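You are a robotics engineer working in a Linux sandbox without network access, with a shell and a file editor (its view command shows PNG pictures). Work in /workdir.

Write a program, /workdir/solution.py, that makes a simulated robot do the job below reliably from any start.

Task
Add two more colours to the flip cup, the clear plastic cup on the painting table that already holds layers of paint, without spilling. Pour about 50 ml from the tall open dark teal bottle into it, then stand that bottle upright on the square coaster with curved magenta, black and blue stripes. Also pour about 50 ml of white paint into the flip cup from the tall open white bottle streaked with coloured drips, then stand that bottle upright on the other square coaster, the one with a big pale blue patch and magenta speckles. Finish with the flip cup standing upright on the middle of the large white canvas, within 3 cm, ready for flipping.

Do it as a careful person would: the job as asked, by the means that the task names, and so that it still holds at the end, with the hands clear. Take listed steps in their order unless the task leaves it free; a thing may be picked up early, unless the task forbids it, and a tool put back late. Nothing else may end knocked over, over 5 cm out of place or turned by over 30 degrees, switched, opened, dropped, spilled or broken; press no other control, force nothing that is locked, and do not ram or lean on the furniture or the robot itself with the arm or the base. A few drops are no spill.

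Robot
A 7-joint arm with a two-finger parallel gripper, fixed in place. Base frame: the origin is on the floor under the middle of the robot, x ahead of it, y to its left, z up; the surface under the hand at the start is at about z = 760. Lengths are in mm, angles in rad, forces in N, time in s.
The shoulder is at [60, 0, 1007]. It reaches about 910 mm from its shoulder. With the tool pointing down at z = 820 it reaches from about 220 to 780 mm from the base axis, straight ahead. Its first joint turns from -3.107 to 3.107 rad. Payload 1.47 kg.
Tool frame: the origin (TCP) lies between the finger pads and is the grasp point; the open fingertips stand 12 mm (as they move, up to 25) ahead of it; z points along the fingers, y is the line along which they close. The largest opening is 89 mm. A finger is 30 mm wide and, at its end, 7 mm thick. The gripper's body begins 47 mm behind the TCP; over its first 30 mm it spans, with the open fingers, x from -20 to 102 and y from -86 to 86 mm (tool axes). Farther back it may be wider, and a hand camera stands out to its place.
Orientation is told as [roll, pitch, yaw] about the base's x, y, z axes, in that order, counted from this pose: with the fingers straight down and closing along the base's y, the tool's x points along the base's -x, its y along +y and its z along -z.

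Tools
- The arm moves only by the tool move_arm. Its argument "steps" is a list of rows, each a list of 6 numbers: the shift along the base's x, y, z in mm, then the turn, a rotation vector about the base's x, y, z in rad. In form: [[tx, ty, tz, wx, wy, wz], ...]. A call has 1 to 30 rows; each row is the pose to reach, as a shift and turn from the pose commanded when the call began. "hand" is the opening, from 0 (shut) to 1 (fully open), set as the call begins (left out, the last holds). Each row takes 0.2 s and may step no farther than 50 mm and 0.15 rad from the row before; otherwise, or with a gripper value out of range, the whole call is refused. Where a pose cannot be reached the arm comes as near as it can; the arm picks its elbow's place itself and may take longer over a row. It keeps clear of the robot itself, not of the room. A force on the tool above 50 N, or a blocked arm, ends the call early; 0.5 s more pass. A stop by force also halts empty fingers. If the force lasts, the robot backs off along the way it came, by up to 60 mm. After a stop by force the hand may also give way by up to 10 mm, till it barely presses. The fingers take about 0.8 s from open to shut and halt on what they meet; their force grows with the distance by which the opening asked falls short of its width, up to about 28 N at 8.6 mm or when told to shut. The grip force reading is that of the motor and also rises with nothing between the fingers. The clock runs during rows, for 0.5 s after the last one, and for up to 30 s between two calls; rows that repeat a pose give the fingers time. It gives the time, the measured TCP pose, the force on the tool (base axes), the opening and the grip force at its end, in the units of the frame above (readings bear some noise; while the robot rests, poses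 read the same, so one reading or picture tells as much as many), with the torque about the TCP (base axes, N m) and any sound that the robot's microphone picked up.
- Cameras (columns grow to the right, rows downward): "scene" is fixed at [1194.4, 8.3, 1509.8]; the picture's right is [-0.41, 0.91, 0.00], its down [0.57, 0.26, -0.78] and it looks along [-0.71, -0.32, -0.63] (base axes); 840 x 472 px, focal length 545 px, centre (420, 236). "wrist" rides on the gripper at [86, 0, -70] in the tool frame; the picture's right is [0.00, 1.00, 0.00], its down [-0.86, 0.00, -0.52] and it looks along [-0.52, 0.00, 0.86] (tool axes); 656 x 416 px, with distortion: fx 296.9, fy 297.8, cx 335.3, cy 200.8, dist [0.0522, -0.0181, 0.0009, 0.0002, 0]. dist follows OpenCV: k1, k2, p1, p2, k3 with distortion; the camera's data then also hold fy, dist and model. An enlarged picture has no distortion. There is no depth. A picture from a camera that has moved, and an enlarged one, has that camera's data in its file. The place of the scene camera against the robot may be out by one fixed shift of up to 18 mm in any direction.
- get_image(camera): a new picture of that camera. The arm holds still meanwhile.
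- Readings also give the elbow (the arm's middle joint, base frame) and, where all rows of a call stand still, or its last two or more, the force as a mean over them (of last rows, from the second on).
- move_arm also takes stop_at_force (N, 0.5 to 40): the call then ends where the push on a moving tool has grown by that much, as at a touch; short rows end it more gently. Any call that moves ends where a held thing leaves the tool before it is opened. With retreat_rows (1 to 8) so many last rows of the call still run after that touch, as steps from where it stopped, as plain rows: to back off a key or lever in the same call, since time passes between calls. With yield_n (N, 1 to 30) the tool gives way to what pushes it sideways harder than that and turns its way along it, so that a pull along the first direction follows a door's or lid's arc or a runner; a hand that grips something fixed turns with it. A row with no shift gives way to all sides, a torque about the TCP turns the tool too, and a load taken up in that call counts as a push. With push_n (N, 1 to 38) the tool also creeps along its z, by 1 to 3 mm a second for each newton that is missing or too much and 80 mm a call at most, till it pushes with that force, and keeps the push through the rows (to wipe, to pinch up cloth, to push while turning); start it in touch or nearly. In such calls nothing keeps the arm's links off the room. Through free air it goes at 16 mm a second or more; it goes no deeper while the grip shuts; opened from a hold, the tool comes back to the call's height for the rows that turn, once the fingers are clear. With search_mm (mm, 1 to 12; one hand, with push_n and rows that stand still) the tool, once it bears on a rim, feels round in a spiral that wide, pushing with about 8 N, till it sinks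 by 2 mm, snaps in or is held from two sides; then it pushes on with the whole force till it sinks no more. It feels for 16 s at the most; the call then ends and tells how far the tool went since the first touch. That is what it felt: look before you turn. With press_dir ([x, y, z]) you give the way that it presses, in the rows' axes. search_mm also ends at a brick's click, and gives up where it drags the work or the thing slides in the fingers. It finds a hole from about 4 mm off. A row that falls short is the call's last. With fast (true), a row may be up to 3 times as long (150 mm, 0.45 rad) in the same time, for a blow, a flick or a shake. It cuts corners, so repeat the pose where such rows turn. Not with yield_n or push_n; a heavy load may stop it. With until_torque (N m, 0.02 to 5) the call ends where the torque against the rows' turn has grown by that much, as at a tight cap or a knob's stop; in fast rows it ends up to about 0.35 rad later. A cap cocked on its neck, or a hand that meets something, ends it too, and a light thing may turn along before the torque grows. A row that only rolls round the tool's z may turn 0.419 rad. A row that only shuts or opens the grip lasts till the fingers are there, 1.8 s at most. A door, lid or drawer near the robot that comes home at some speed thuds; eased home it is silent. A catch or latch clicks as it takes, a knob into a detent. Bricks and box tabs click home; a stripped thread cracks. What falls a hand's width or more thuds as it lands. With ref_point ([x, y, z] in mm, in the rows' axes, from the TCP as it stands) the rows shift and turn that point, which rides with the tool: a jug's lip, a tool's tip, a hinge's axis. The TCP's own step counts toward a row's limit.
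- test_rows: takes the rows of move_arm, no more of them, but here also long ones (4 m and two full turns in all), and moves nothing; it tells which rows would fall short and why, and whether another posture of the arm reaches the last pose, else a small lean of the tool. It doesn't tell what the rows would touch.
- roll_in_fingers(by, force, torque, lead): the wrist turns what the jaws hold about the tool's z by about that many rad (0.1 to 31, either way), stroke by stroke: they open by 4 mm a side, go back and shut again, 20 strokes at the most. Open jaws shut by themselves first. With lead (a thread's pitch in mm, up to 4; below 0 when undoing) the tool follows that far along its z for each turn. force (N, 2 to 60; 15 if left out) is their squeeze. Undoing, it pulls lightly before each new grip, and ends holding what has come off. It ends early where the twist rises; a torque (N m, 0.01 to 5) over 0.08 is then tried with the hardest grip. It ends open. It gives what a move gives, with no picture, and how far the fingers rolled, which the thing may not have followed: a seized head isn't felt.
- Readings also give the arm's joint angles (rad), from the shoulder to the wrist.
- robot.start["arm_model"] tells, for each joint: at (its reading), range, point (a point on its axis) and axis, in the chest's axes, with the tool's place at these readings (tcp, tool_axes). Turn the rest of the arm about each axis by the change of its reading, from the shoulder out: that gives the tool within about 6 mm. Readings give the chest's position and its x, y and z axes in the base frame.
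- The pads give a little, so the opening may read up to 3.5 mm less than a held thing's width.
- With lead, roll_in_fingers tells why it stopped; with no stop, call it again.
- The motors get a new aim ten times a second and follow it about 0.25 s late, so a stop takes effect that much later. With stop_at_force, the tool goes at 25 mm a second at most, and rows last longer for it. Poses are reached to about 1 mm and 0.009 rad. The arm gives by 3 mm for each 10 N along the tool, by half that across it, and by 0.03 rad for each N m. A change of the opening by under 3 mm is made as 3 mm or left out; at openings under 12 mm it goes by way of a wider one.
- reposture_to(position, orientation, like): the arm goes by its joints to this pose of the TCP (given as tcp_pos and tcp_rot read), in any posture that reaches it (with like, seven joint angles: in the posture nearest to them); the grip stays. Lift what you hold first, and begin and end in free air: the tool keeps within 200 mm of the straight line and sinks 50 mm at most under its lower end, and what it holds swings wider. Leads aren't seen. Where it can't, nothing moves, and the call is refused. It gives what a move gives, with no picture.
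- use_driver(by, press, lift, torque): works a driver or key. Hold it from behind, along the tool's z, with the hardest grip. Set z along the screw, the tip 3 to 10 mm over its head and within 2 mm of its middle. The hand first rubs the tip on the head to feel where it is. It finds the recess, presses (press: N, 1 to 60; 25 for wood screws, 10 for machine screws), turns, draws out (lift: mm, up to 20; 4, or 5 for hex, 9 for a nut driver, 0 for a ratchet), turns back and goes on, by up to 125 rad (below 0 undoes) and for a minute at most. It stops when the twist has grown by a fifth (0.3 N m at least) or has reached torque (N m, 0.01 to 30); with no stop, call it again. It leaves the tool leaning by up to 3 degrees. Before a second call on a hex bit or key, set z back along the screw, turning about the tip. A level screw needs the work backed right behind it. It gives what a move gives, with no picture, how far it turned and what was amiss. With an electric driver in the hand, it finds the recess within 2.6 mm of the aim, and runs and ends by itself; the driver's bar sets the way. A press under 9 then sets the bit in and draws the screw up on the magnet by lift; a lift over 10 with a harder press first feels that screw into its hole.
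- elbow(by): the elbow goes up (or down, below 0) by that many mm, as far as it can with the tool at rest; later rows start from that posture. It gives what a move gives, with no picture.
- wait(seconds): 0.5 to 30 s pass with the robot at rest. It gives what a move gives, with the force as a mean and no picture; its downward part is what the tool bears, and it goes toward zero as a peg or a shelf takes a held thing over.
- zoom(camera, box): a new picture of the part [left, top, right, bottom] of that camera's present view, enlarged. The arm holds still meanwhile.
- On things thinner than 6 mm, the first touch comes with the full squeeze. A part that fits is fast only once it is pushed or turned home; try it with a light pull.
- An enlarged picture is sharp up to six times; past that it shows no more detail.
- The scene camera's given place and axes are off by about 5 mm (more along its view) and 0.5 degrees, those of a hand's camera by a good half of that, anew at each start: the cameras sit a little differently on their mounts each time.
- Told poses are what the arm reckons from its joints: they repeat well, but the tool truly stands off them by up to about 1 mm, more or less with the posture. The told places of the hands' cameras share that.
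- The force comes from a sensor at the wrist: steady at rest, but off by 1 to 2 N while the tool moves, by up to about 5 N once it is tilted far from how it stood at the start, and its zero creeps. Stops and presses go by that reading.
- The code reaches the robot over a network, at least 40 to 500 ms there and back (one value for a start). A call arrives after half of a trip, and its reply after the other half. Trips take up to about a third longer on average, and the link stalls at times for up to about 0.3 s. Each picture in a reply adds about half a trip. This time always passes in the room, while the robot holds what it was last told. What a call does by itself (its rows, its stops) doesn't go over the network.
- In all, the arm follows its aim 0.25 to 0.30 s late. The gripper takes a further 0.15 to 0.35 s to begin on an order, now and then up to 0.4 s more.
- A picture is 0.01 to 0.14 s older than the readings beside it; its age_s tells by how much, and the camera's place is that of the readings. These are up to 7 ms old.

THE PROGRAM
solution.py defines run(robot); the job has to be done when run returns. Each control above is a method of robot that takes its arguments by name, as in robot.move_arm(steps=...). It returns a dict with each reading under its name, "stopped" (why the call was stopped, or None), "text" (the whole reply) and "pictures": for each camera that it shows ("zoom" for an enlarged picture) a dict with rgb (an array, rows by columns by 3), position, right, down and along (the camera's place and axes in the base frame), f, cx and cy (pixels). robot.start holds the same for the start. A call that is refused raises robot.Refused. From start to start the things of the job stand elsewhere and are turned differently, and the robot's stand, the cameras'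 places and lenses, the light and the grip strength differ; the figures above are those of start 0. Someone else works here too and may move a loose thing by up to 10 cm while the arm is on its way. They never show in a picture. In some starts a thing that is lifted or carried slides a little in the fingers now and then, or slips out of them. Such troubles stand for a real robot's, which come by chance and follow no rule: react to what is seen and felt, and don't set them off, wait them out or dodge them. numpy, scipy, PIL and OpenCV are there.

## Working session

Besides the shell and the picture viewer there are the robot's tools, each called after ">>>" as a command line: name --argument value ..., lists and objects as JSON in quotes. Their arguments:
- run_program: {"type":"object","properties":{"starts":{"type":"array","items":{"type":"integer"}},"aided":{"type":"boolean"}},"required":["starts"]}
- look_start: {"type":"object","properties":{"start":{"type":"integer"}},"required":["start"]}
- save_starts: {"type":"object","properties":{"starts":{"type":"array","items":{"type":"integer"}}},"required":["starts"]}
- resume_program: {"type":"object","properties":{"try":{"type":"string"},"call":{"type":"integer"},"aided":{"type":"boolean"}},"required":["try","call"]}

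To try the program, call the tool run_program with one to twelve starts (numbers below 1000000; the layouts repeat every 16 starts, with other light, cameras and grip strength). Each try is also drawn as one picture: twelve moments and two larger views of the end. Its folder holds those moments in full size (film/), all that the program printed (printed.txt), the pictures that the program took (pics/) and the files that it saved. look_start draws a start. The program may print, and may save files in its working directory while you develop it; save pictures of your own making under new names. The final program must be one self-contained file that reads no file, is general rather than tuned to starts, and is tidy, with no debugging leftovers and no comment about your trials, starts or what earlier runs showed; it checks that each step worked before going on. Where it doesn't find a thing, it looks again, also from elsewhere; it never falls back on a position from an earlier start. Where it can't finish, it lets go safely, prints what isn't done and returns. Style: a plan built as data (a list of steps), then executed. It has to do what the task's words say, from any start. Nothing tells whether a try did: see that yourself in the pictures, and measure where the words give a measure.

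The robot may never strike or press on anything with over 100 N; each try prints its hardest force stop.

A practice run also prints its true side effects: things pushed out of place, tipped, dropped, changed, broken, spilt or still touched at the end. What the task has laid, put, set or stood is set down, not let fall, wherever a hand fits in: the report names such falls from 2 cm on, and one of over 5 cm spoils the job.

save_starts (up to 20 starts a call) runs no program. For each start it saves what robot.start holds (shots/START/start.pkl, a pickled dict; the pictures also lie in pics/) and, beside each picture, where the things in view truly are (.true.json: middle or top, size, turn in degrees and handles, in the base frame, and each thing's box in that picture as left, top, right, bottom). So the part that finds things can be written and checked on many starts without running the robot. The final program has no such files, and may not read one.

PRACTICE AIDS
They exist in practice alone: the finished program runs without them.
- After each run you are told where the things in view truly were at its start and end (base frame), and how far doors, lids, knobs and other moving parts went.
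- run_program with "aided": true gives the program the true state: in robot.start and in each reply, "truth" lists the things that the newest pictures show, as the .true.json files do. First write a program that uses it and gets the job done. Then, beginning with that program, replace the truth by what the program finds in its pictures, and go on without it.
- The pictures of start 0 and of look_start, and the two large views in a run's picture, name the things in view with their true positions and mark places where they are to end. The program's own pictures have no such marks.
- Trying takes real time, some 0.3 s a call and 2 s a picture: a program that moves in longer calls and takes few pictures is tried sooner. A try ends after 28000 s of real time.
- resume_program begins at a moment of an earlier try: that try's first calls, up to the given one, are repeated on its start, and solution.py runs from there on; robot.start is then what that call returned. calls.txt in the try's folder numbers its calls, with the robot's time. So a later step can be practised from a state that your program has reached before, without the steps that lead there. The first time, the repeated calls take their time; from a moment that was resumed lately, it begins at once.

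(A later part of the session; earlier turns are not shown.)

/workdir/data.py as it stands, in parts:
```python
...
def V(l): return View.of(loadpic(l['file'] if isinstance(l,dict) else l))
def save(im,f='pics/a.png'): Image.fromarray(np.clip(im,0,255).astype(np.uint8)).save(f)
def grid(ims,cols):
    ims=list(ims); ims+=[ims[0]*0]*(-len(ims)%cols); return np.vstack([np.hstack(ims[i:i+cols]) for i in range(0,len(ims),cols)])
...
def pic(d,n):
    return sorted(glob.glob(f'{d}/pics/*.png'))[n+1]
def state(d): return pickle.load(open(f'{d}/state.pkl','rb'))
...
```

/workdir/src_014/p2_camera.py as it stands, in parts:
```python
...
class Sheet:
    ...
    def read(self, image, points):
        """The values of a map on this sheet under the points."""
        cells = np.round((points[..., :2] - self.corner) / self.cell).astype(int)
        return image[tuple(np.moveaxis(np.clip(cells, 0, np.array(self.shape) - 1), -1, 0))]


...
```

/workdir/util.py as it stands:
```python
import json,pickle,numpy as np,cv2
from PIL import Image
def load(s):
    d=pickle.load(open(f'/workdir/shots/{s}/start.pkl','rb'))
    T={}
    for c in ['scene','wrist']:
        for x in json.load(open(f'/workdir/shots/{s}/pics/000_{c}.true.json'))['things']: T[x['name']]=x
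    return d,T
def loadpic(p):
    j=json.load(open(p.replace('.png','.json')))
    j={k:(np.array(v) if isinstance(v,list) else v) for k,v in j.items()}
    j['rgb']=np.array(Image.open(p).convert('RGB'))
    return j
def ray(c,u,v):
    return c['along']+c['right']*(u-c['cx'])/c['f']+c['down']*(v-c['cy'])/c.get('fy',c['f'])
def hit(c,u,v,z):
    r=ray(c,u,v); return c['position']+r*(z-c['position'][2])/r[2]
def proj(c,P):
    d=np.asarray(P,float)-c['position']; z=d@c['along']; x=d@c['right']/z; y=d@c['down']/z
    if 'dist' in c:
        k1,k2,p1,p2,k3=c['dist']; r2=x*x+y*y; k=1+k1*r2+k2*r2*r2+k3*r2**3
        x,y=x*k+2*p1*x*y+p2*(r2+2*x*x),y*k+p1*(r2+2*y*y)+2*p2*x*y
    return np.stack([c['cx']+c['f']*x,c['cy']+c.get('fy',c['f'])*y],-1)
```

>>> run_program --starts '[64,65,66,67,68,69,70,71]'

```text
start 64: the program ran to its end; ended at 706 s after 281 calls; force stops 0; side effects: none; picture: runs/015_start64/film.png
truly, at the start (base frame, mm): teal paint bottle middle [264.0, -143.0, 882.0], turned 3.0 degrees; flip cup middle [513.0, -279.0, 822.0], turned -119.0 degrees; magenta and black coaster middle [502.0, -83.0, 763.0], turned -144.0 degrees; white paint bottle middle [279.0, -281.0, 882.0], turned 90.0 degrees; pale blue and magenta coaster middle [795.0, -289.0, 763.0], turned -163.0 degrees; large canvas face top [450.0, -600.0, 839.0], turned 90.0 degrees; plastic riser middle [292.0, -368.0, 791.0], turned 90.0 degrees
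truly, at the end (base frame, mm): teal paint bottle middle [500.0, -82.0, 889.0], turned 70.0 degrees; flip cup middle [452.0, -595.0, 901.0], turned -138.0 degrees; magenta and black coaster middle [502.0, -83.0, 763.0], turned -144.0 degrees; white paint bottle middle [795.0, -286.0, 889.0], turned 45.0 degrees; pale blue and magenta coaster middle [795.0, -289.0, 763.0], turned -163.0 degrees; large canvas face top [450.0, -600.0, 839.0], turned 90.0 degrees; grey paint bottle cap middle [722.0, -395.0, 978.0], turned 90.0 degrees; large canvas middle [450.0, -600.0, 830.0], turned 90.0 degrees; plastic riser middle [292.0, -368.0, 791.0], turned 90.0 degrees
truly, parts that move: torch gas knob turns from 0 (shut) to 120 (open) degrees: 0 at the start, 0 to 0 on the way, 0 at the end; torch igniter slides from 0 (shut) to 6 (open) mm: -0 at the start, -0 to -0 on the way, -0 at the end
poured {'teal ': 48, 'white': 55} clock 701.4

start 65: the program ran to its end; ended at 718 s after 336 calls; force stops 0; side effects: none; picture: runs/015_start65/film.png
truly, at the start (base frame, mm): teal paint bottle middle [149.0, 298.0, 882.0], turned -78.0 degrees; flip cup middle [280.0, 626.0, 822.0], turned 161.0 degrees; magenta and black coaster middle [138.0, 577.0, 763.0], turned -152.0 degrees; white paint bottle middle [332.0, 329.0, 882.0], turned 180.0 degrees; pale blue and magenta coaster middle [188.0, 804.0, 763.0], turned -172.0 degrees; large canvas face top [650.0, 500.0, 839.0], turned 180.0 degrees; magenta paint bottle cap middle [50.0, 310.0, 925.0], turned 180.0 degrees; black paint bottle cap middle [-35.0, 305.0, 925.0], turned 180.0 degrees; magenta paint bottle middle [50.0, 310.0, 845.0], turned 180.0 degrees; torch gas knob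 middle [-150.0, 291.0, 909.0], turned to 0.0 degrees (shut 0.0, open 120.0); black paint bottle middle [-35.0, 305.0, 845.0], turned 180.0 degrees
truly, at the end (base frame, mm): teal paint bottle middle [135.0, 578.0, 889.0], turned -141.0 degrees; flip cup middle [645.0, 502.0, 901.0], turned 113.0 degrees; magenta and black coaster middle [138.0, 577.0, 763.0], turned -152.0 degrees; white paint bottle middle [187.0, 805.0, 889.0], turned 175.0 degrees; pale blue and magenta coaster middle [188.0, 804.0, 763.0], turned -172.0 degrees; large canvas face top [650.0, 500.0, 839.0], turned 180.0 degrees; large canvas middle [650.0, 500.0, 830.0], turned 180.0 degrees; plastic riser middle [418.0, 342.0, 791.0], turned 180.0 degrees
truly, parts that move: torch gas knob turns from 0 (shut) to 120 (open) degrees: 0 at the start, 0 to 0 on the way, 0 at the end; torch igniter slides from 0 (shut) to 6 (open) mm: -0 at the start, -0 to -0 on the way, -0 at the end; pouring medium pump slides from 0 (shut) to 13 (open) mm: -0 at the start, -0 to -0 on the way, -0 at the end; kitchen scale tare button slides from 0 (shut) to 2 (open) mm: -0 at the start, -0 to -0 on the way, -0 at the end; turntable platter turns from 0 (shut) to 360 (open) degrees: 0 at the start, 0 to 0 on the way, 0 at the end
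poured {'teal ': 47, 'white': 49} clock 714.6

start 66: the program ran to its end; ended at 3002 s after 1234 calls; force stops 0; side effects: none; picture: runs/015_start66/film.png
truly, at the start (base frame, mm): teal paint bottle middle [184.0, 309.0, 882.0], turned 180.0 degrees; flip cup middle [262.0, 554.0, 822.0], turned -36.0 degrees; magenta and black coaster middle [86.0, 530.0, 763.0], turned 6.0 degrees; white paint bottle middle [282.0, 329.0, 882.0], turned 180.0 degrees; pale blue and magenta coaster middle [153.0, 829.0, 763.0], turned -143.0 degrees; large canvas face top [600.0, 500.0, 839.0], turned 180.0 degrees; magenta paint bottle cap middle [0.0, 310.0, 925.0], turned 180.0 degrees; black paint bottle cap middle [-85.0, 305.0, 925.0], turned 180.0 degrees; magenta paint bottle middle [0.0, 310.0, 845.0], turned 180.0 degrees; torch gas knob middle [-200.0, 291.0, 909.0], turned to 0.0 degrees (shut 0.0, open 120.0); black paint bottle middle [-85.0, 305.0, 845.0], turned 180.0 degrees; butane torch middle [-200.0, 317.0, 831.0], turned 180.0 degrees; kitchen scale middle [-105.0, 490.0, 769.0], turned 180.0 degrees; teal paint bottle cap middle [181.0, 396.0, 770.0], turned 180.0 degrees; white paint bottle cap middle [261.0, 425.0, 778.0], turned 135.0 degrees; mixing cup middle [-265.0, 455.0, 808.0], turned 180.0 degrees
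truly, at the end (base frame, mm): teal paint bottle middle [83.0, 531.0, 889.0], turned -154.0 degrees; flip cup middle [262.0, 554.0, 822.0], turned -36.0 degrees; magenta and black coaster middle [86.0, 530.0, 763.0], turned 6.0 degrees; white paint bottle middle [256.0, 347.0, 886.0], turned -158.0 degrees; pale blue and magenta coaster middle [153.0, 829.0, 763.0], turned -143.0 degrees; large canvas face top [600.0, 500.0, 839.0], turned 180.0 degrees; magenta paint bottle cap middle [0.0, 310.0, 925.0], turned 180.0 degrees; plastic riser middle [368.0, 342.0, 791.0], turned 180.0 degrees; white paint bottle cap middle [261.0, 425.0, 778.0], turned 135.0 degrees
truly, parts that move: torch gas knob turns from 0 (shut) to 120 (open) degrees: 0 at the start, 0 to 0 on the way, 0 at the end; torch igniter slides from 0 (shut) to 6 (open) mm: -0 at the start, -0 to -0 on the way, -0 at the end; pouring medium pump slides from 0 (shut) to 13 (open) mm: -0 at the start, -0 to -0 on the way, -0 at the end; turntable platter turns from 0 (shut) to 360 (open) degrees: 0 at the start, 0 to 0 on the way, 0 at the end; kitchen scale tare button slides from 0 (shut) to 2 (open) mm: -0 at the start, -0 to -0 on the way, -0 at the end
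failed: pour 50 ml from white bottle -> flip cup: only 41 ml came out of the white bottle
failed: pour 50 ml from white bottle -> flip cup: only 39 ml came out of the white bottle
failed: pour 50 ml from white bottle -> flip cup: only 38 ml came out of the white bottle
failed: pour 50 ml from white bottle -> flip cup: the arm did not get there: stopped in row 5: the held thing left the tool; the commanded pose is now the measured one
failed: pour 50 ml from white bottle -> flip cup: only 38 ml came out of the white bottle
failed: pour 50 ml from white bottle -> flip cup: only 37 ml came out of the white bottle
failed: pour 50 ml from white bottle -> flip cup: only 34 ml came out of the white bottle
failed: pour 50 ml from white bottle -> flip cup: only 30 ml came out of the white bottle
not done: survey; make room; pick white bottle; pour 50 ml from white bottle -> flip cup; stand white bottle -> speckled coaster; pick flip cup; stand flip cup -> canvas; inspect teal bottle -> striped coaster; inspect white bottle -> speckled coaster; inspect flip cup -> canvas
poured {'teal ': 51, 'white': 30} clock 3002.2

start 67: the program ran to its end; ended at 858 s after 333 calls; force stops 0; side effects: none; picture: runs/015_start67/film.png
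truly, at the start (base frame, mm): teal paint bottle middle [5.0, 392.0, 882.0], turned -91.0 degrees; flip cup middle [236.0, 541.0, 822.0], turned -71.0 degrees; magenta and black coaster middle [39.0, 589.0, 763.0], turned 100.0 degrees; white paint bottle middle [232.0, 329.0, 882.0], turned 180.0 degrees; pale blue and magenta coaster middle [202.0, 692.0, 763.0], turned -62.0 degrees; large canvas face top [550.0, 500.0, 839.0], turned 180.0 degrees; black paint bottle cap middle [-135.0, 305.0, 925.0], turned 180.0 degrees; magenta paint bottle cap middle [-50.0, 310.0, 925.0], turned 180.0 degrees; torch gas knob middle [-250.0, 291.0, 909.0], turned to 0.0 degrees (shut 0.0, open 120.0); torch igniter middle [-250.0, 265.0, 883.0], slid to -0.0 (shut 0.0, open 6.0); black paint bottle middle [-135.0, 305.0, 845.0], turned 180.0 degrees; magenta paint bottle middle [-50.0, 310.0, 845.0], turned 180.0 degrees; pouring medium pump middle [-450.0, 361.0, 1004.0], slid to -0.0 (shut 0.0, open 13.0); butane torch middle [-250.0, 317.0, 831.0], turned 180.0 degrees; kitchen scale middle [-155.0, 490.0, 769.0], turned 180.0 degrees; mixing cup middle [-315.0, 455.0, 808.0], turned 180.0 degrees
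truly, at the end (base frame, mm): teal paint bottle middle [41.0, 590.0, 889.0], turned -139.0 degrees; flip cup middle [555.0, 498.0, 901.0], turned -104.0 degrees; magenta and black coaster middle [39.0, 589.0, 763.0], turned 100.0 degrees; white paint bottle middle [200.0, 698.0, 889.0], turned 123.0 degrees; pale blue and magenta coaster middle [202.0, 692.0, 763.0], turned -62.0 degrees; large canvas middle [550.0, 500.0, 830.0], turned 180.0 degrees; plastic riser middle [318.0, 342.0, 791.0], turned 180.0 degrees
truly, parts that move: torch gas knob turns from 0 (shut) to 120 (open) degrees: 0 at the start, 0 to 0 on the way, 0 at the end; torch igniter slides from 0 (shut) to 6 (open) mm: -0 at the start, -0 to -0 on the way, -0 at the end; pouring medium pump slides from 0 (shut) to 13 (open) mm: -0 at the start, -0 to -0 on the way, -0 at the end; kitchen scale tare button slides from 0 (shut) to 2 (open) mm: -0 at the start, -0 to -0 on the way, -0 at the end; turntable platter turns from 0 (shut) to 360 (open) degrees: 0 at the start, 0 to 0 on the way, 0 at the end
poured {'teal ': 47, 'white': 48} clock 853.6

start 68: the program ran to its end; ended at 742 s after 340 calls; force stops 0; side effects: none; picture: runs/015_start68/film.png
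truly, at the start (base frame, mm): teal paint bottle middle [164.0, 283.0, 882.0], turned -76.0 degrees; flip cup middle [145.0, 621.0, 822.0], turned 161.0 degrees; magenta and black coaster middle [117.0, 463.0, 763.0], turned 157.0 degrees; white paint bottle middle [332.0, 329.0, 882.0], turned 180.0 degrees; pale blue and magenta coaster middle [311.0, 689.0, 763.0], turned -70.0 degrees; large canvas face top [650.0, 500.0, 839.0], turned 180.0 degrees; black paint bottle cap middle [-35.0, 305.0, 925.0], turned 180.0 degrees; magenta paint bottle cap middle [50.0, 310.0, 925.0], turned 180.0 degrees; torch gas knob middle [-150.0, 291.0, 909.0], turned to 0.0 degrees (shut 0.0, open 120.0); torch igniter middle [-150.0, 265.0, 883.0], slid to -0.0 (shut 0.0, open 6.0); black paint bottle middle [-35.0, 305.0, 845.0], turned 180.0 degrees; magenta paint bottle middle [50.0, 310.0, 845.0], turned 180.0 degrees; pouring medium pump middle [-350.0, 361.0, 1004.0], slid to -0.0 (shut 0.0, open 13.0); butane torch middle [-150.0, 317.0, 831.0], turned 180.0 degrees; kitchen scale middle [-55.0, 490.0, 769.0], turned 180.0 degrees; mixing cup middle [-215.0, 455.0, 808.0], turned 180.0 degrees
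truly, at the end (base frame, mm): teal paint bottle middle [115.0, 462.0, 889.0], turned -30.0 degrees; flip cup middle [645.0, 502.0, 901.0], turned 158.0 degrees; magenta and black coaster middle [117.0, 463.0, 763.0], turned 157.0 degrees; white paint bottle middle [311.0, 689.0, 889.0], turned 163.0 degrees; pale blue and magenta coaster middle [311.0, 689.0, 763.0], turned -70.0 degrees; large canvas face top [650.0, 500.0, 839.0], turned 180.0 degrees; large canvas middle [650.0, 500.0, 830.0], turned 180.0 degrees; plastic riser middle [418.0, 342.0, 791.0], turned 180.0 degrees
truly, parts that move: torch gas knob turns from 0 (shut) to 120 (open) degrees: 0 at the start, 0 to 0 on the way, 0 at the end; torch igniter slides from 0 (shut) to 6 (open) mm: -0 at the start, -0 to -0 on the way, -0 at the end; pouring medium pump slides from 0 (shut) to 13 (open) mm: -0 at the start, -0 to -0 on the way, -0 at the end; turntable platter turns from 0 (shut) to 360 (open) degrees: 0 at the start, 0 to 0 on the way, 0 at the end; kitchen scale tare button slides from 0 (shut) to 2 (open) mm: -0 at the start, -0 to -0 on the way, -0 at the end
poured {'teal ': 50, 'white': 52} clock 736.5

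start 69: the program ran to its end; ended at 840 s after 352 calls; force stops 0; side effects: none; picture: runs/015_start69/film.png
truly, at the start (base frame, mm): teal paint bottle middle [184.0, 309.0, 882.0], turned 180.0 degrees; flip cup middle [78.0, 541.0, 822.0], turned -74.0 degrees; magenta and black coaster middle [61.0, 414.0, 763.0], turned -80.0 degrees; white paint bottle middle [282.0, 329.0, 882.0], turned 180.0 degrees; pale blue and magenta coaster middle [103.0, 816.0, 763.0], turned -79.0 degrees; large canvas face top [600.0, 500.0, 839.0], turned 180.0 degrees; black paint bottle cap middle [-85.0, 305.0, 925.0], turned 180.0 degrees; torch gas knob middle [-200.0, 291.0, 909.0], turned to 0.0 degrees (shut 0.0, open 120.0); magenta paint bottle cap middle [0.0, 310.0, 925.0], turned 180.0 degrees; pouring medium pump middle [-400.0, 361.0, 1004.0], slid to -0.0 (shut 0.0, open 13.0); torch igniter middle [-200.0, 265.0, 883.0], slid to -0.0 (shut 0.0, open 6.0); butane torch middle [-200.0, 317.0, 831.0], turned 180.0 degrees; black paint bottle middle [-85.0, 305.0, 845.0], turned 180.0 degrees; magenta paint bottle middle [0.0, 310.0, 845.0], turned 180.0 degrees; mixing cup middle [-265.0, 455.0, 808.0], turned 180.0 degrees; pouring medium jug middle [-400.0, 342.0, 866.0], turned 180.0 degrees
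truly, at the end (base frame, mm): teal paint bottle middle [60.0, 413.0, 889.0], turned -161.0 degrees; flip cup middle [591.0, 504.0, 901.0], turned -80.0 degrees; magenta and black coaster middle [61.0, 414.0, 763.0], turned -80.0 degrees; white paint bottle middle [104.0, 816.0, 889.0], turned 146.0 degrees; pale blue and magenta coaster middle [103.0, 816.0, 763.0], turned -79.0 degrees; large canvas middle [600.0, 500.0, 830.0], turned 180.0 degrees; plastic riser middle [368.0, 342.0, 791.0], turned 180.0 degrees
truly, parts that move: torch gas knob turns from 0 (shut) to 120 (open) degrees: 0 at the start, 0 to 0 on the way, 0 at the end; pouring medium pump slides from 0 (shut) to 13 (open) mm: -0 at the start, -0 to -0 on the way, -0 at the end; torch igniter slides from 0 (shut) to 6 (open) mm: -0 at the start, -0 to -0 on the way, -0 at the end; turntable platter turns from 0 (shut) to 360 (open) degrees: 0 at the start, 0 to 0 on the way, 0 at the end; kitchen scale tare button slides from 0 (shut) to 2 (open) mm: -0 at the start, -0 to -0 on the way, -0 at the end
poured {'teal ': 49, 'white': 51} clock 835.9

start 70: the program ran to its end; ended at 1046 s after 444 calls; force stops 0; side effects: none; picture: runs/015_start70/film.png
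truly, at the start (base frame, mm): teal paint bottle middle [96.0, 297.0, 882.0], turned -24.0 degrees; flip cup middle [214.0, 530.0, 822.0], turned 35.0 degrees; magenta and black coaster middle [60.0, 488.0, 763.0], turned -168.0 degrees; white paint bottle middle [282.0, 329.0, 882.0], turned 180.0 degrees; pale blue and magenta coaster middle [79.0, 694.0, 763.0], turned 72.0 degrees; large canvas face top [600.0, 500.0, 839.0], turned 180.0 degrees; black paint bottle cap middle [-85.0, 305.0, 925.0], turned 180.0 degrees; torch gas knob middle [-200.0, 291.0, 909.0], turned to 0.0 degrees (shut 0.0, open 120.0); magenta paint bottle cap middle [0.0, 310.0, 925.0], turned 180.0 degrees; pouring medium pump middle [-400.0, 361.0, 1004.0], slid to -0.0 (shut 0.0, open 13.0); torch igniter middle [-200.0, 265.0, 883.0], slid to -0.0 (shut 0.0, open 6.0); black paint bottle middle [-85.0, 305.0, 845.0], turned 180.0 degrees; butane torch middle [-200.0, 317.0, 831.0], turned 180.0 degrees; mixing cup middle [-265.0, 455.0, 808.0], turned 180.0 degrees; magenta paint bottle middle [0.0, 310.0, 845.0], turned 180.0 degrees; kitchen scale middle [-105.0, 490.0, 769.0], turned 180.0 degrees
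truly, at the end (base frame, mm): teal paint bottle middle [62.0, 489.0, 889.0], turned -62.0 degrees; flip cup middle [598.0, 503.0, 901.0], turned -1.0 degrees; magenta and black coaster middle [60.0, 488.0, 763.0], turned -168.0 degrees; white paint bottle middle [84.0, 694.0, 889.0], turned 160.0 degrees; pale blue and magenta coaster middle [79.0, 694.0, 763.0], turned 72.0 degrees; large canvas middle [600.0, 500.0, 830.0], turned 180.0 degrees; plastic riser middle [368.0, 342.0, 791.0], turned 180.0 degrees
truly, parts that move: torch gas knob turns from 0 (shut) to 120 (open) degrees: 0 at the start, 0 to 0 on the way, 0 at the end; pouring medium pump slides from 0 (shut) to 13 (open) mm: -0 at the start, -0 to -0 on the way, -0 at the end; torch igniter slides from 0 (shut) to 6 (open) mm: -0 at the start, -0 to -0 on the way, -0 at the end; turntable platter turns from 0 (shut) to 360 (open) degrees: 0 at the start, 0 to 0 on the way, 0 at the end; kitchen scale tare button slides from 0 (shut) to 2 (open) mm: -0 at the start, -0 to -0 on the way, -0 at the end
failed: pour 50 ml from white bottle -> flip cup: the white bottle has slid far in the fingers
poured {'teal ': 67, 'white': 55} clock 1042.4

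start 71: the program ran to its end; ended at 646 s after 275 calls; force stops 0; side effects: none; picture: runs/015_start71/film.png
truly, at the start (base frame, mm): teal paint bottle middle [91.0, 314.0, 882.0], turned -15.0 degrees; flip cup middle [291.0, 531.0, 822.0], turned 21.0 degrees; magenta and black coaster middle [80.0, 500.0, 763.0], turned 180.0 degrees; white paint bottle middle [281.0, 329.0, 882.0], turned -180.0 degrees; pale blue and magenta coaster middle [136.0, 667.0, 763.0], turned 35.0 degrees; large canvas face top [600.0, 500.0, 839.0], turned 180.0 degrees; plastic riser middle [368.0, 342.0, 791.0], turned 180.0 degrees
truly, at the end (base frame, mm): teal paint bottle middle [78.0, 502.0, 889.0], turned -67.0 degrees; flip cup middle [597.0, 503.0, 901.0], turned 18.0 degrees; magenta and black coaster middle [80.0, 500.0, 763.0], turned -180.0 degrees; white paint bottle middle [139.0, 667.0, 889.0], turned -161.0 degrees; pale blue and magenta coaster middle [136.0, 667.0, 763.0], turned 35.0 degrees; large canvas face top [600.0, 500.0, 839.0], turned -180.0 degrees; large canvas middle [600.0, 500.0, 830.0], turned -180.0 degrees; plastic riser middle [368.0, 342.0, 791.0], turned -180.0 degrees
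truly, parts that move: torch gas knob turns from 0 (shut) to 120 (open) degrees: 0 at the start, 0 to 0 on the way, 0 at the end; torch igniter slides from 0 (shut) to 6 (open) mm: -0 at the start, -0 to -0 on the way, -0 at the end; pouring medium pump slides from 0 (shut) to 13 (open) mm: -0 at the start, -0 to -0 on the way, -0 at the end; kitchen scale tare button slides from 0 (shut) to 2 (open) mm: -0 at the start, -0 to -0 on the way, -0 at the end; turntable platter turns from 0 (shut) to 360 (open) degrees: 0 at the start, 0 to 0 on the way, 0 at the end
poured {'teal ': 48, 'white': 49} clock 640.7
```

```bash
cd /workdir; for s in 64 65 67 68 69 70 71; do echo == $s; grep -E "DOSE|GAIN|picked|failed" runs/015_start$s/log.txt | cut -c1-110 | awk '/DOSE/{printf "%s %s t%s s%s b%s ",$2,$4,$6,$8,$10;next}/GAIN/{print "-> "$4" /"$6" = "$8;next}{print}'; done
```

```text
== 64
 143.6 p032 picked weight 4.54 brim 1.498
p040 teal t1.543 s4.6 b1.498 -> 13.8 /11.5 = 13.8
p044 teal t1.568 s4.6 b1.501 -> 26.1 /24.0 = 39.9
p048 teal t1.556 s4.0 b1.511 -> 8.2 /10.1 = 48.1
 361.4 p069 picked weight 3.73 brim 1.583
p077 white t1.628 s4.6 b1.583 -> -1.8 /11.5 = -1.8
p081 white t1.669 s4.6 b1.624 -> 34.2 /11.5 = 32.4
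p085 white t1.662 s4.6 b1.610 -> 6.5 /14.6 = 38.9
p089 white t1.674 s4.3 b1.629 -> 16.5 /10.7 = 55.4
 621.5 p111 picked weight 4.01 brim 0.022
== 65
 138.4 p033 picked weight 2.82 brim 0.022
 223.4 p053 picked weight 4.93 brim 1.481
p061 teal t1.526 s4.6 b1.481 -> 4.1 /11.5 = 4.1
p065 teal t1.553 s4.6 b1.500 -> 17.3 /15.6 = 21.4
p069 teal t1.568 s4.6 b1.506 -> 21.7 /21.2 = 43.1
p073 teal t1.560 s2.7 b1.516 -> 3.5 /6.9 = 46.6
 424.6 p094 picked weight 4.24 brim 1.572
p102 white t1.617 s4.6 b1.572 -> 9.7 /11.5 = 9.7
p106 white t1.643 s4.6 b1.580 -> 24.4 /21.2 = 34.0
p110 white t1.637 s4.6 b1.588 -> 11.1 /13.6 = 45.1
p114 white t1.641 s1.9 b1.598 -> 3.7 /4.9 = 48.9
 647.3 p136 picked weight 3.80 brim 0.022
== 67
 140.7 p032 picked weight 6.69 brim 1.442
p040 teal t1.487 s4.6 b1.442 -> -5.6 /11.5 = -5.6
p044 teal t1.526 s4.6 b1.481 -> 5.2 /11.5 = -0.4
p048 teal t1.542 s4.6 b1.497 -> 0.4 /11.5 = 0.0
p052 teal t1.577 s4.6 b1.532 -> 20.2 /11.5 = 20.2
p056 teal t1.592 s4.6 b1.528 -> 24.4 /21.9 = 44.6
p060 teal t1.581 s2.2 b1.537 -> 2.2 /5.4 = 46.7
 433.5 p081 picked weight 5.17 brim 1.530
p102 white t1.575 s4.6 b1.530 -> -1.7 /11.5 = -1.7
p106 white t1.616 s4.6 b1.571 -> 19.0 /11.5 = 17.3
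p110 white t1.635 s4.6 b1.569 -> 20.1 /23.6 = 37.3
p114 white t1.629 s4.6 b1.583 -> 7.4 /11.6 = 44.8
p118 white t1.639 s2.1 b1.596 -> 3.3 /5.2 = 48.1
 774.1 p140 picked weight 3.91 brim 0.022
== 68
 129.9 p033 picked weight 2.47 brim 0.022
 211.8 p053 picked weight 4.83 brim 1.485
p061 teal t1.530 s4.6 b1.485 -> 8.1 /11.5 = 8.1
p065 teal t1.556 s4.6 b1.496 -> 17.5 /19.6 = 25.6
p069 teal t1.566 s4.6 b1.508 -> 17.5 /18.6 = 43.2
p073 teal t1.562 s2.7 b1.518 -> 6.5 /6.8 = 49.7
 413.8 p094 picked weight 5.70 brim 1.506
p102 white t1.551 s4.6 b1.506 -> 3.5 /11.5 = 3.5
p106 white t1.579 s4.6 b1.527 -> -1.8 /15.0 = 1.7
p110 white t1.623 s4.6 b1.574 -> 26.8 /13.2 = 28.6
p114 white t1.624 s4.6 b1.568 -> 13.3 /16.9 = 41.9
p118 white t1.625 s3.2 b1.581 -> 9.8 /8.1 = 51.7
 662.6 p140 picked weight 4.23 brim 0.012
== 69
 147.3 p033 picked weight 2.36 brim 0.022
 232.3 p053 picked weight 7.19 brim 1.442
p061 teal t1.487 s4.6 b1.442 -> 3.6 /11.5 = 3.6
p065 teal t1.514 s4.6 b1.462 -> -3.2 /15.1 = 0.4
p069 teal t1.555 s4.6 b1.509 -> 26.0 /11.9 = 26.4
p073 teal t1.559 s4.6 b1.501 -> 14.1 /18.1 = 40.5
p077 teal t1.559 s3.8 b1.514 -> 8.3 /9.5 = 48.8
 485.8 p098 picked weight 5.76 brim 1.503
p106 white t1.548 s4.6 b1.503 -> -1.3 /11.5 = -1.3
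p110 white t1.590 s4.6 b1.545 -> -5.2 /11.5 = -6.5
p114 white t1.630 s4.6 b1.585 -> 22.5 /11.5 = 16.0
p118 white t1.646 s4.6 b1.579 -> 14.1 /24.0 = 30.0
p122 white t1.654 s4.6 b1.600 -> 20.9 /16.0 = 50.9
 759.0 p144 picked weight 3.90 brim 0.022
== 70
 143.8 p032 picked weight 4.70 brim 1.491
 203.8 p041 picked weight 4.70 brim 1.491
p049 teal t1.536 s4.6 b1.491 -> 0.4 /11.5 = 0.4
p053 teal t1.571 s4.6 b1.526 -> 25.3 /11.9 = 25.7
p057 teal t1.577 s4.6 b1.518 -> 17.6 /18.6 = 43.3
p061 teal t1.573 s2.7 b1.529 -> 0.0 /6.7 = 43.3
p065 teal t1.597 s2.7 b1.553 -> 23.5 /6.7 = 66.8
 446.5 p086 picked weight 3.56 brim 1.583
p094 white t1.628 s4.6 b1.583 -> -0.4 /11.5 = -0.4
p098 white t1.670 s4.6 b1.625 -> 22.3 /11.5 = 21.9
p102 white t1.681 s4.6 b1.619 -> 15.0 /20.9 = 36.8
p106 white t1.681 s4.6 b1.635 -> 8.1 /11.9 = 44.9
 585.7 p108 ## failed: pour 50 ml from white bottle -> flip cup: the white bottle has slid far in the fingers
 744.8 p140 picked weight 3.04 brim 1.583
p148 white t1.626 s2.0 b1.583 -> -1.4 /5.1 = 43.5
p152 white t1.644 s2.6 b1.600 -> -3.8 /6.5 = 39.7
p156 white t1.667 s4.1 b1.622 -> 2.9 /10.2 = 42.5
p160 white t1.686 s3.0 b1.642 -> 12.5 /7.5 = 55.0
 969.4 p182 picked weight 3.34 brim 0.022
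== 71
 135.8 p032 picked weight 3.97 brim 1.522
p040 teal t1.568 s4.6 b1.522 -> 10.6 /11.5 = 10.6
p044 teal t1.594 s4.6 b1.530 -> 10.8 /22.1 = 21.3
p048 teal t1.615 s4.6 b1.553 -> 20.8 /21.2 = 42.2
p052 teal t1.608 s3.1 b1.563 -> 6.1 /7.8 = 48.3
 354.5 p073 picked weight 3.96 brim 1.583
p081 white t1.628 s4.6 b1.583 -> 9.2 /11.5 = 9.2
p085 white t1.653 s4.6 b1.592 -> 25.7 /20.7 = 34.9
p089 white t1.646 s4.6 b1.598 -> 14.4 /13.1 = 49.2
 560.0 p111 picked weight 4.12 brim 0.017
```

```bash
cd /workdir; awk '/pick white/,0' runs/015_start66/log.txt | grep -E "DOSE|GAIN|picked|##|LEVEL|hold|stopped|SOUND" | cut -c1-130 | head -150
```

```text
 433.8 p083 ## done: pick white bottle
 433.8 p084 hold [0. 0. 0.] w 79.1
 455.6 p087 hold [0. 0. 0.] w 79.1
 455.6 p088 LEVEL white 256.6 score 0.69 cup [262.71 554.34 760.  ]
 460.6 p089 hold [0. 0. 0.] w 79.1
 473.8 p090 DOSE white tilt 1.628 for 4.6 brim 1.583
 481.3 p091 hold [0. 0. 0.] w 79.1
 481.3 p092 LEVEL white 251.3 score 0.63 cup [262.36 554.19 760.  ]
 481.3 p092 GAIN -5.3 expected 11.5 total -5.3
 487.9 p093 hold [-0.5  2.   0. ] w 78.8
 502.5 p094 DOSE white tilt 1.667 for 4.6 brim 1.622
 510.0 p095 hold [-1.   2.5  0. ] w 78.8
 510.0 p096 LEVEL white 278.5 score 0.65 cup [262.56 554.29 760.  ]
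 510.0 p096 GAIN 27.2 expected 11.5 total 22.0
 516.1 p097 hold [-1.   2.5  0. ] w 78.8
 528.7 p098 DOSE white tilt 1.675 for 4.6 brim 1.613
 536.3 p099 hold [-1.   2.5  0. ] w 78.8
 536.3 p100 LEVEL white 292.3 score 0.67 cup [262.31 553.79 760.  ]
 536.3 p100 GAIN 13.8 expected 20.8 total 35.8
 543.4 p101 hold [-2.5  5.   0. ] w 77.3
 556.3 p102 DOSE white tilt 1.678 for 4.6 brim 1.630
 563.8 p103 hold [-2.5  5.   0. ] w 77.3
 563.8 p104 LEVEL white 300.3 score 0.58 cup [262.56 554.19 760.  ]
 563.8 p104 GAIN 7.9 expected 12.5 total 43.7
 569.9 p105 hold [-2.5  5.   0. ] w 77.3
 580.3 p106 DOSE white tilt 1.687 for 2.5 brim 1.643
 587.8 p107 hold [-2.5  5.   0. ] w 77.3
 587.8 p108 LEVEL white 300.7 score 0.61 cup [262.21 554.19 760.  ]
 587.8 p108 GAIN 0.5 expected 6.3 total 44.2
 593.9 p109 hold [-2.5  5.   0. ] w 77.3
 604.5 p110 DOSE white tilt 1.704 for 2.3 brim 1.661
 612.1 p111 hold [-2.5  5.   0. ] w 77.3
 612.1 p112 LEVEL white 299.8 score 0.60 cup [262.11 554.44 760.  ]
 612.1 p112 GAIN -0.9 expected 5.8 total 43.2
 618.9 p113 hold [-2.5  5.   0. ] w 77.3
 630.5 p114 DOSE white tilt 1.725 for 2.7 brim 1.681
 638.2 p115 hold [-2.5  5.   0. ] w 77.3
 638.2 p116 LEVEL white 300.3 score 0.61 cup [262.26 554.29 760.  ]
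 638.2 p116 GAIN 0.5 expected 6.8 total 43.7
 644.5 p117 hold [-2.5  5.   0. ] w 77.3
 655.7 p118 DOSE white tilt 1.744 for 2.5 brim 1.700
 663.4 p119 hold [-2.5  5.   0. ] w 77.3
 663.4 p120 LEVEL white 300.3 score 0.59 cup [261.91 554.29 760.  ]
 663.4 p120 GAIN -0.0 expected 6.3 total 43.7
 669.5 p121 hold [-8.    4.85  0.01] w 76.6
 680.2 p122 DOSE white tilt 1.767 for 2.5 brim 1.723
 687.9 p123 hold [-14.     4.85   0.01] w 76.6
 687.9 p124 LEVEL white 300.3 score 0.59 cup [262.06 554.29 760.  ]
 687.9 p124 GAIN 0.0 expected 6.3 total 43.7
 694.6 p125 hold [-14.     4.85   0.01] w 76.6
 705.5 p126 DOSE white tilt 1.790 for 2.5 brim 1.746
 713.3 p127 hold [-14.     4.85   0.01] w 76.6
 713.3 p128 LEVEL white 297.4 score 0.57 cup [262.56 553.94 760.  ]
 713.3 p128 GAIN -2.8 expected 6.3 total 40.9
 719.9 p128 ## failed: pour 50 ml from white bottle -> flip cup: only 41 ml came out of the white bottle
 730.3 p128 stopped stopped in row 16: the force on the tool changed by as much as was ask [291.3, 321.8, 934.4] [-0.7, -0.3, -0.9
 731.6 p128 stopped stopped in row 3: the force on the tool changed by as much as was aske [291.3, 321.7, 934.3] [-0.7, -0.4, -0.8
 809.2 p152 ## done: survey
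 809.2 p152 ## done: make room
 870.9 p160 picked weight 2.10 brim 1.583
 870.9 p161 hold [0. 0. 0.] w 78.8
 870.9 p161 ## done: pick white bottle
 870.9 p162 hold [0. 0. 0.] w 78.8
 896.6 p165 hold [-1.   -0.15  0.01] w 77.7
 896.6 p166 LEVEL white 300.7 score 0.63 cup [262.21 554.14 760.  ]
 903.2 p167 hold [-1.   -0.15  0.01] w 77.7
 915.6 p168 DOSE white tilt 1.627 for 3.6 brim 1.583
 923.0 p169 hold [-1.   -0.15  0.01] w 77.7
 923.0 p170 LEVEL white 300.3 score 0.64 cup [262.46 554.29 760.  ]
 923.0 p170 GAIN -0.5 expected 9.1 total 40.4
 930.1 p171 hold [-1.   -0.15  0.01] w 77.7
 942.7 p172 DOSE white tilt 1.660 for 3.8 brim 1.616
 950.2 p173 hold [-1.   -0.15  0.01] w 77.7
 950.2 p174 LEVEL white 300.3 score 0.63 cup [262.21 554.39 760.  ]
 950.2 p174 GAIN -0.0 expected 9.6 total 40.4
 959.7 p175 hold [-2.    0.35  0.01] w 77.7
 972.5 p176 DOSE white tilt 1.696 for 3.8 brim 1.651
 980.1 p177 hold [-3.5  0.   0. ] w 77.7
 980.1 p178 LEVEL white 299.8 score 0.64 cup [262.36 554.14 760.  ]
 980.1 p178 GAIN -0.5 expected 9.6 total 39.9
 987.8 p179 hold [-5.   -1.96  0.03] w 76.6
1000.8 p180 DOSE white tilt 1.731 for 4.0 brim 1.686
1008.5 p181 hold [-5.   -2.31  0.02] w 76.6
1008.5 p182 LEVEL white 298.4 score 0.63 cup [262.51 553.89 760.  ]
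1008.5 p182 GAIN -1.4 expected 10.0 total 38.5
1017.1 p183 hold [-5.   -2.31  0.02] w 76.6
1030.3 p184 DOSE white tilt 1.767 for 4.4 brim 1.722
1038.0 p185 hold [-5.   -2.31  0.02] w 76.6
1038.0 p186 LEVEL white 298.8 score 0.63 cup [262.71 554.04 760.  ]
1038.0 p186 GAIN 0.5 expected 10.9 total 39.0
1044.0 p187 hold [-4.5  -2.81  0.02] w 76.6
1056.1 p188 DOSE white tilt 1.799 for 4.2 brim 1.754
1063.8 p189 hold [-4.5  -2.31  0.02] w 76.6
1063.8 p190 LEVEL white 298.4 score 0.63 cup [262.56 553.94 760.  ]
1063.8 p190 GAIN -0.5 expected 10.6 total 38.5
1069.0 p190 ## failed: pour 50 ml from white bottle -> flip cup: only 39 ml came out of the white bottle
1078.8 p190 stopped stopped in row 15: the force on the tool changed by as much as was ask [289.5, 323.9, 926.7] [-0.8, 0.1, -0.5]
1080.2 p190 stopped stopped in row 3: the force on the tool changed by as much as was aske [289.5, 323.8, 926.7] [-0.5, 0.3, -0.4]
1155.5 p214 ## done: survey
1155.5 p214 ## done: make room
1221.1 p222 picked weight 1.89 brim 1.583
1221.1 p223 hold [0. 0. 0.] w 79.4
1221.1 p223 ## done: pick white bottle
1221.1 p224 hold [0. 0. 0.] w 79.4
1243.1 p227 hold [-3.5  -1.15  0.01] w 79.4
1243.1 p228 LEVEL white 298.8 score 0.61 cup [262.46 554.34 760.  ]
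1248.6 p229 hold [-3.5  -1.15  0.01] w 79.4
1261.3 p230 DOSE white tilt 1.627 for 4.4 brim 1.583
1268.6 p231 hold [-3.5  -1.15  0.01] w 79.4
1268.6 p232 LEVEL white 299.3 score 0.59 cup [262.46 554.34 760.  ]
1268.6 p232 GAIN 0.5 expected 10.9 total 39.0
1274.4 p233 hold [-3.5  -1.15  0.01] w 79.4
1287.0 p234 DOSE white tilt 1.659 for 4.2 brim 1.614
1294.5 p235 hold [-3.5  -1.15  0.01] w 79.4
1294.5 p236 LEVEL white 299.8 score 0.58 cup [262.61 554.34 760.  ]
1294.5 p236 GAIN 0.5 expected 10.6 total 39.5
1300.4 p237 hold [-3.5  -1.15  0.01] w 78.8
1313.3 p238 DOSE white tilt 1.690 for 4.1 brim 1.645
1320.8 p239 hold [-4.   -1.15  0.01] w 78.8
1320.8 p240 LEVEL white 299.8 score 0.60 cup [262.26 554.34 760.  ]
1320.8 p240 GAIN 0.0 expected 10.3 total 39.5
1327.0 p241 hold [-4.   -0.65  0.01] w 78.8
1338.6 p242 DOSE white tilt 1.728 for 4.1 brim 1.683
1346.3 p243 hold [-4.5  -0.65  0.01] w 78.8
1346.3 p244 LEVEL white 299.8 score 0.60 cup [262.41 554.19 760.  ]
1346.3 p244 GAIN 0.0 expected 10.3 total 39.5
1352.8 p245 hold [-4.5  -0.65  0.01] w 78.8
1364.9 p246 DOSE white tilt 1.766 for 4.1 brim 1.721
1372.7 p247 hold [-4.5  -0.65  0.01] w 78.8
1372.7 p248 LEVEL white 298.8 score 0.59 cup [262.56 554.19 760.  ]
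1372.7 p248 GAIN -0.9 expected 10.3 total 38.5
1379.0 p249 hold [-4.   -0.65  0.01] w 78.8
1391.0 p250 DOSE white tilt 1.804 for 4.4 brim 1.759
1398.9 p251 hold [-4.5  -0.65  0.01] w 78.8
1398.9 p252 LEVEL white 298.4 score 0.59 cup [262.51 554.29 760.  ]
1398.9 p252 GAIN -0.5 expected 10.9 total 38.1
1404.2 p252 ## failed: pour 50 ml from white bottle -> flip cup: only 38 ml came out of the white bottle
1414.6 p252 stopped stopped in row 16: the force on the tool changed by as much as was ask [286.6, 327.3, 925.0] [-0.6, 0.5, -0.7]
1416.0 p252 stopped stopped in row 3: the force on the tool changed by as much as was aske [286.6, 327.3, 925.0] [-0.7, 0.6, -1.0]
1493.5 p276 ## done: survey
1493.5 p276 ## done: make room
1550.4 p284 picked weight 1.77 brim 1.583
1550.4 p285 hold [0. 0. 0.] w 78.0
1550.4 p285 ## done: pick white bottle
1550.4 p286 hold [0. 0. 0.] w 78.0
1563.0 p288 stopped stopped in row 5: the held thing left the tool; the commanded pose is  [286.1, 326.0, 1026.1] [-0.3, 0.9, 1.1]
1563.0 p288 ## failed: pour 50 ml from white bottle -> flip cup: the arm did not get there: stopped in row 5: the held thing left 
1638.5 p312 ## done: survey
1638.5 p312 ## done: make room
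1696.0 p320 picked weight 2.26 brim 1.583
```

```bash
cd /workdir; for s in 64 65 66 67 68 69 70 71; do d=runs/015_start$s; echo $s $(ls $d/pics/*.png | wc -l) $(stat -c %y $d/pics/000_scene.png | cut -c12-19) $(stat -c %y $d/log.txt | cut -c12-19) $(stat -c %y $d/film.png | cut -c12-19); done; for s in 56 57 58 59 60 61 62 63; do d=runs/014_start$s; echo $s $(ls $d/pics/*.png | wc -l) $(stat -c %y $d/pics/000_scene.png | cut -c12-19) $(stat -c %y $d/log.txt | cut -c12-19) $(stat -c %y $d/film.png | cut -c12-19); done; grep picked runs/015_start66/log.txt; python - <<'E'
exec(open('data.py').read())
d='runs/015_start66'
ims=[cv2.resize(V(pic(d,k)).image,(492,312),interpolation=cv2.INTER_AREA) for k in (88,92,96,100,104,108,112,116,120,124,128,190)]
save(grid(ims,4),'pics/f4.png')
E
```

```text
64 134 00:00:00 13:31:19 00:00:00
65 159 00:00:00 13:28:27 00:00:00
66 534 00:00:00 17:18:22 00:00:00
67 163 00:00:00 13:44:36 00:00:00
68 163 00:00:00 13:36:39 00:00:00
69 167 00:00:00 13:40:26 00:00:00
70 205 00:00:00 13:34:33 00:00:00
71 134 00:00:00 13:00:50 00:00:00
56 122 00:00:00 11:05:55 00:00:00
57 147 00:00:00 11:09:14 00:00:00
58 122 00:00:00 11:06:15 00:00:00
59 157 00:00:00 11:10:57 00:00:00
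60 126 00:00:00 11:08:02 00:00:00
61 139 00:00:00 10:52:45 00:00:00
62 114 00:00:00 10:52:37 00:00:00
63 150 00:00:00 11:03:28 00:00:00
 157.4 p032 picked weight 0.19 brim 1.522
 214.8 p041 picked weight 5.05 brim 1.475
 433.8 p082 picked weight 3.53 brim 1.583
 870.9 p160 picked weight 2.10 brim 1.583
1221.1 p222 picked weight 1.89 brim 1.583
1550.4 p284 picked weight 1.77 brim 1.583
1696.0 p320 picked weight 2.26 brim 1.583
2049.3 p382 picked weight 2.56 brim 1.583
2420.2 p444 picked weight 1.57 brim 1.583
2809.3 p506 picked weight 3.22 brim 1.583
```

View /workdir/pics/f4.png

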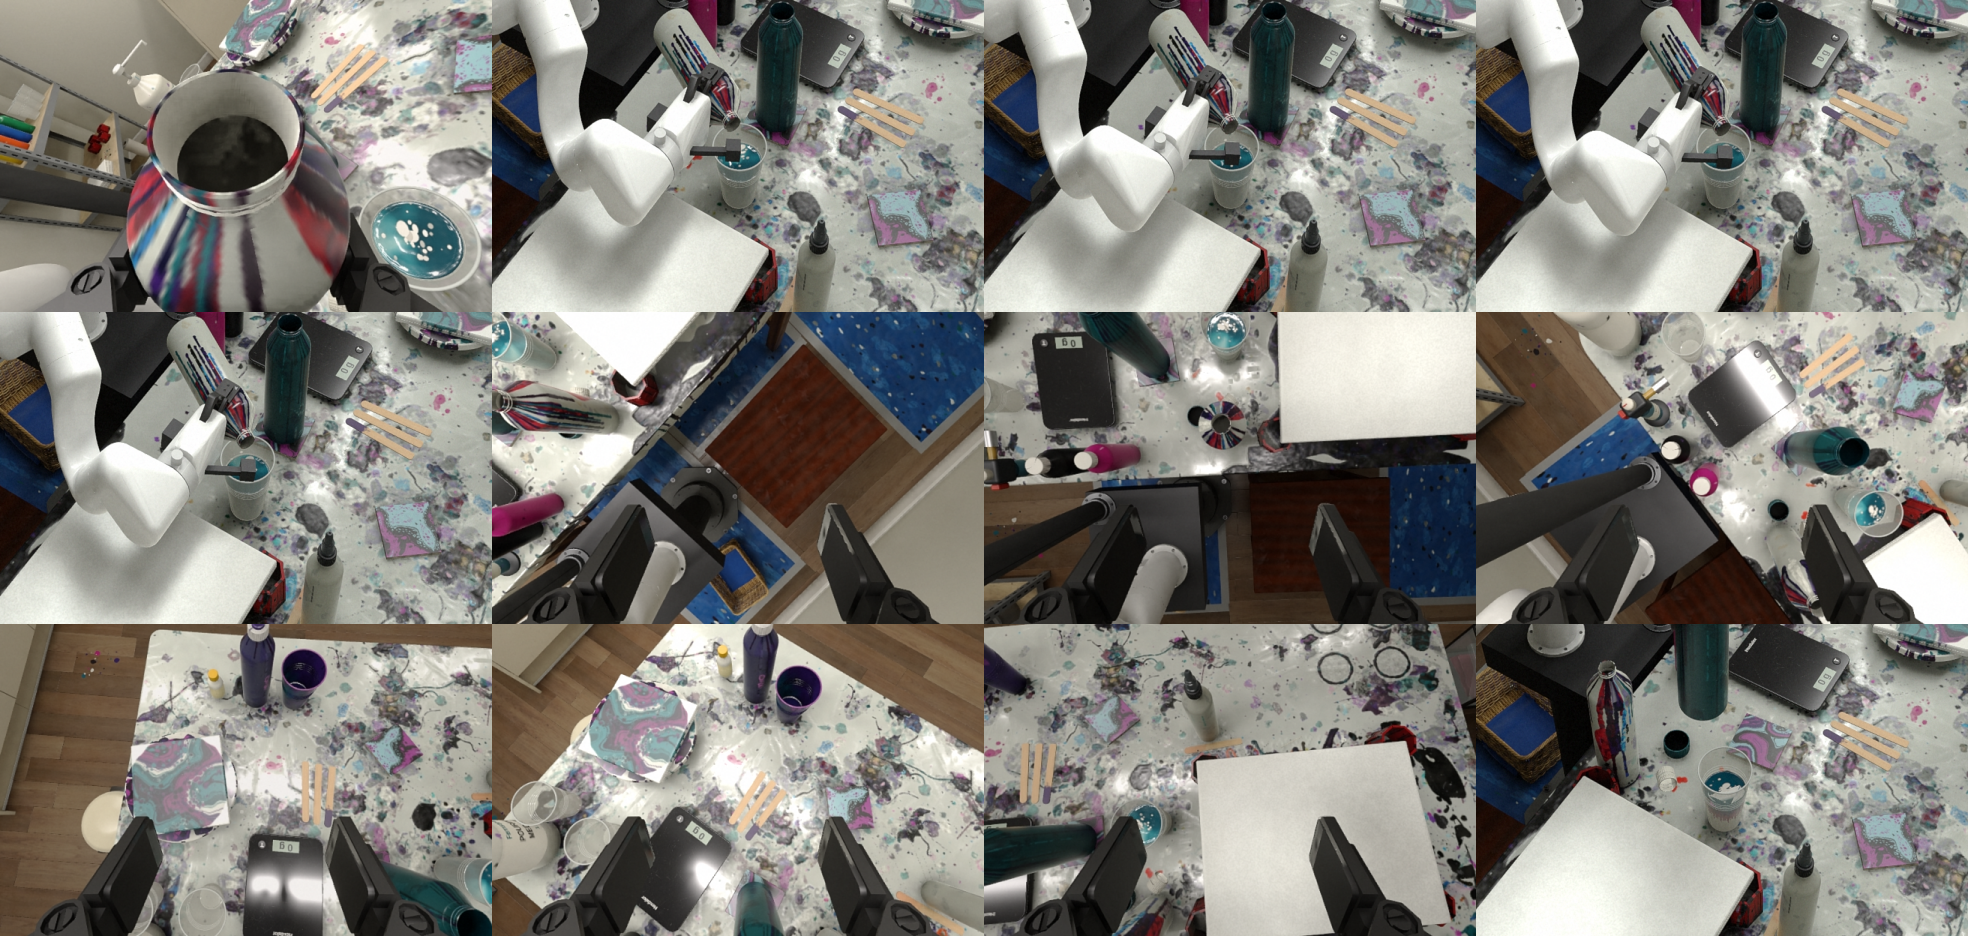

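```bash
cd /workdir; ls runs/015_start66/pics/*.png | xargs -n1 basename | sed -n '60,140p' | tr '\n' ' '; sed -n 1,3p runs/015_start66/calls.txt; grep -n "47[0-9]\.\|48[0-9]\." runs/015_start66/calls.txt | head -12; ls runs/015_start66
```

```text
1054_wrist.png 1056_wrist.png 1058_wrist.png 1060_wrist.png 1063_wrist.png 1065_wrist.png 1068_wrist.png 106_wrist.png 1070_wrist.png 1071_zoom.png 1072_zoom.png 1073_zoom.png 1077_wrist.png 1079_wrist.png 1081_wrist.png 1083_wrist.png 1087_wrist.png 108_wrist.png 1090_wrist.png 1091_wrist.png 1092_zoom.png 1093_zoom.png 1097_wrist.png 1098_zoom.png 1100_wrist.png 1101_zoom.png 1107_wrist.png 1108_zoom.png 1110_wrist.png 1111_zoom.png 1116_wrist.png 1117_zoom.png 1119_wrist.png 111_wrist.png 1120_zoom.png 1125_wrist.png 1126_zoom.png 1128_wrist.png 1129_zoom.png 1134_wrist.png 1135_zoom.png 1137_wrist.png 1138_zoom.png 1144_wrist.png 1145_zoom.png 1147_wrist.png 1148_zoom.png 1153_wrist.png 1154_zoom.png 115_wrist.png 1164_wrist.png 1166_wrist.png 1169_wrist.png 1171_wrist.png 1174_wrist.png 1176_wrist.png 1179_wrist.png 1181_wrist.png 1184_wrist.png 1186_wrist.png 1189_wrist.png 1191_wrist.png 1194_wrist.png 1196_wrist.png 1198_wrist.png 119_wrist.png 1200_wrist.png 1202_wrist.png 1204_wrist.png 1206_wrist.png 1208_wrist.png 120_wrist.png 1211_wrist.png 1213_wrist.png 1215_wrist.png 1217_wrist.png 1218_zoom.png 121_zoom.png 1220_zoom.png 1221_zoom.png 1225_wrist.png 1 2.2 s move_arm
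2 4.6 s reposture_to
3 4.9 s get_image
198:198 471.0 s move_arm
199:199 473.8 s wait
200:200 477.5 s move_arm
201:201 481.3 s wait
202:202 481.5 s get_image
203:203 483.8 s zoom
204:204 487.9 s move_arm
205:205 488.2 s get_image
618:618 1470.8 s move_arm
619:619 1471.0 s get_image
620:620 1473.0 s reposture_to
621:621 1474.8 s reposture_to
calls.txt
film
film.png
log.txt
pics
printed.txt
solution.py
state.pkl
```

```bash
cd /workdir; sed -i "s|return sorted(glob.glob(f'{d}/pics/\*.png'))\[n+1\]|return sorted(glob.glob(f'{d}/pics/*.png'),key=lambda f:int(os.path.basename(f).split('_')[0]))[n+1]|" data.py; python - <<'E'
exec(open('data.py').read())
d='runs/015_start66'
ims=[cv2.resize(V(pic(d,k)).image,(492,312),interpolation=cv2.INTER_AREA) for k in (88,92,96,100,104,108,112,116,120,124,128,190)]
save(grid(ims,4),'pics/f4.png')
ims=[cv2.resize(V(pic(d,k)).image,(492,312),interpolation=cv2.INTER_AREA) for k in (89,93,97,101,105,109,113,117,121,125,127,187)]
save(grid(ims,4),'pics/f5.png')
E
```

```text
(no output)
```

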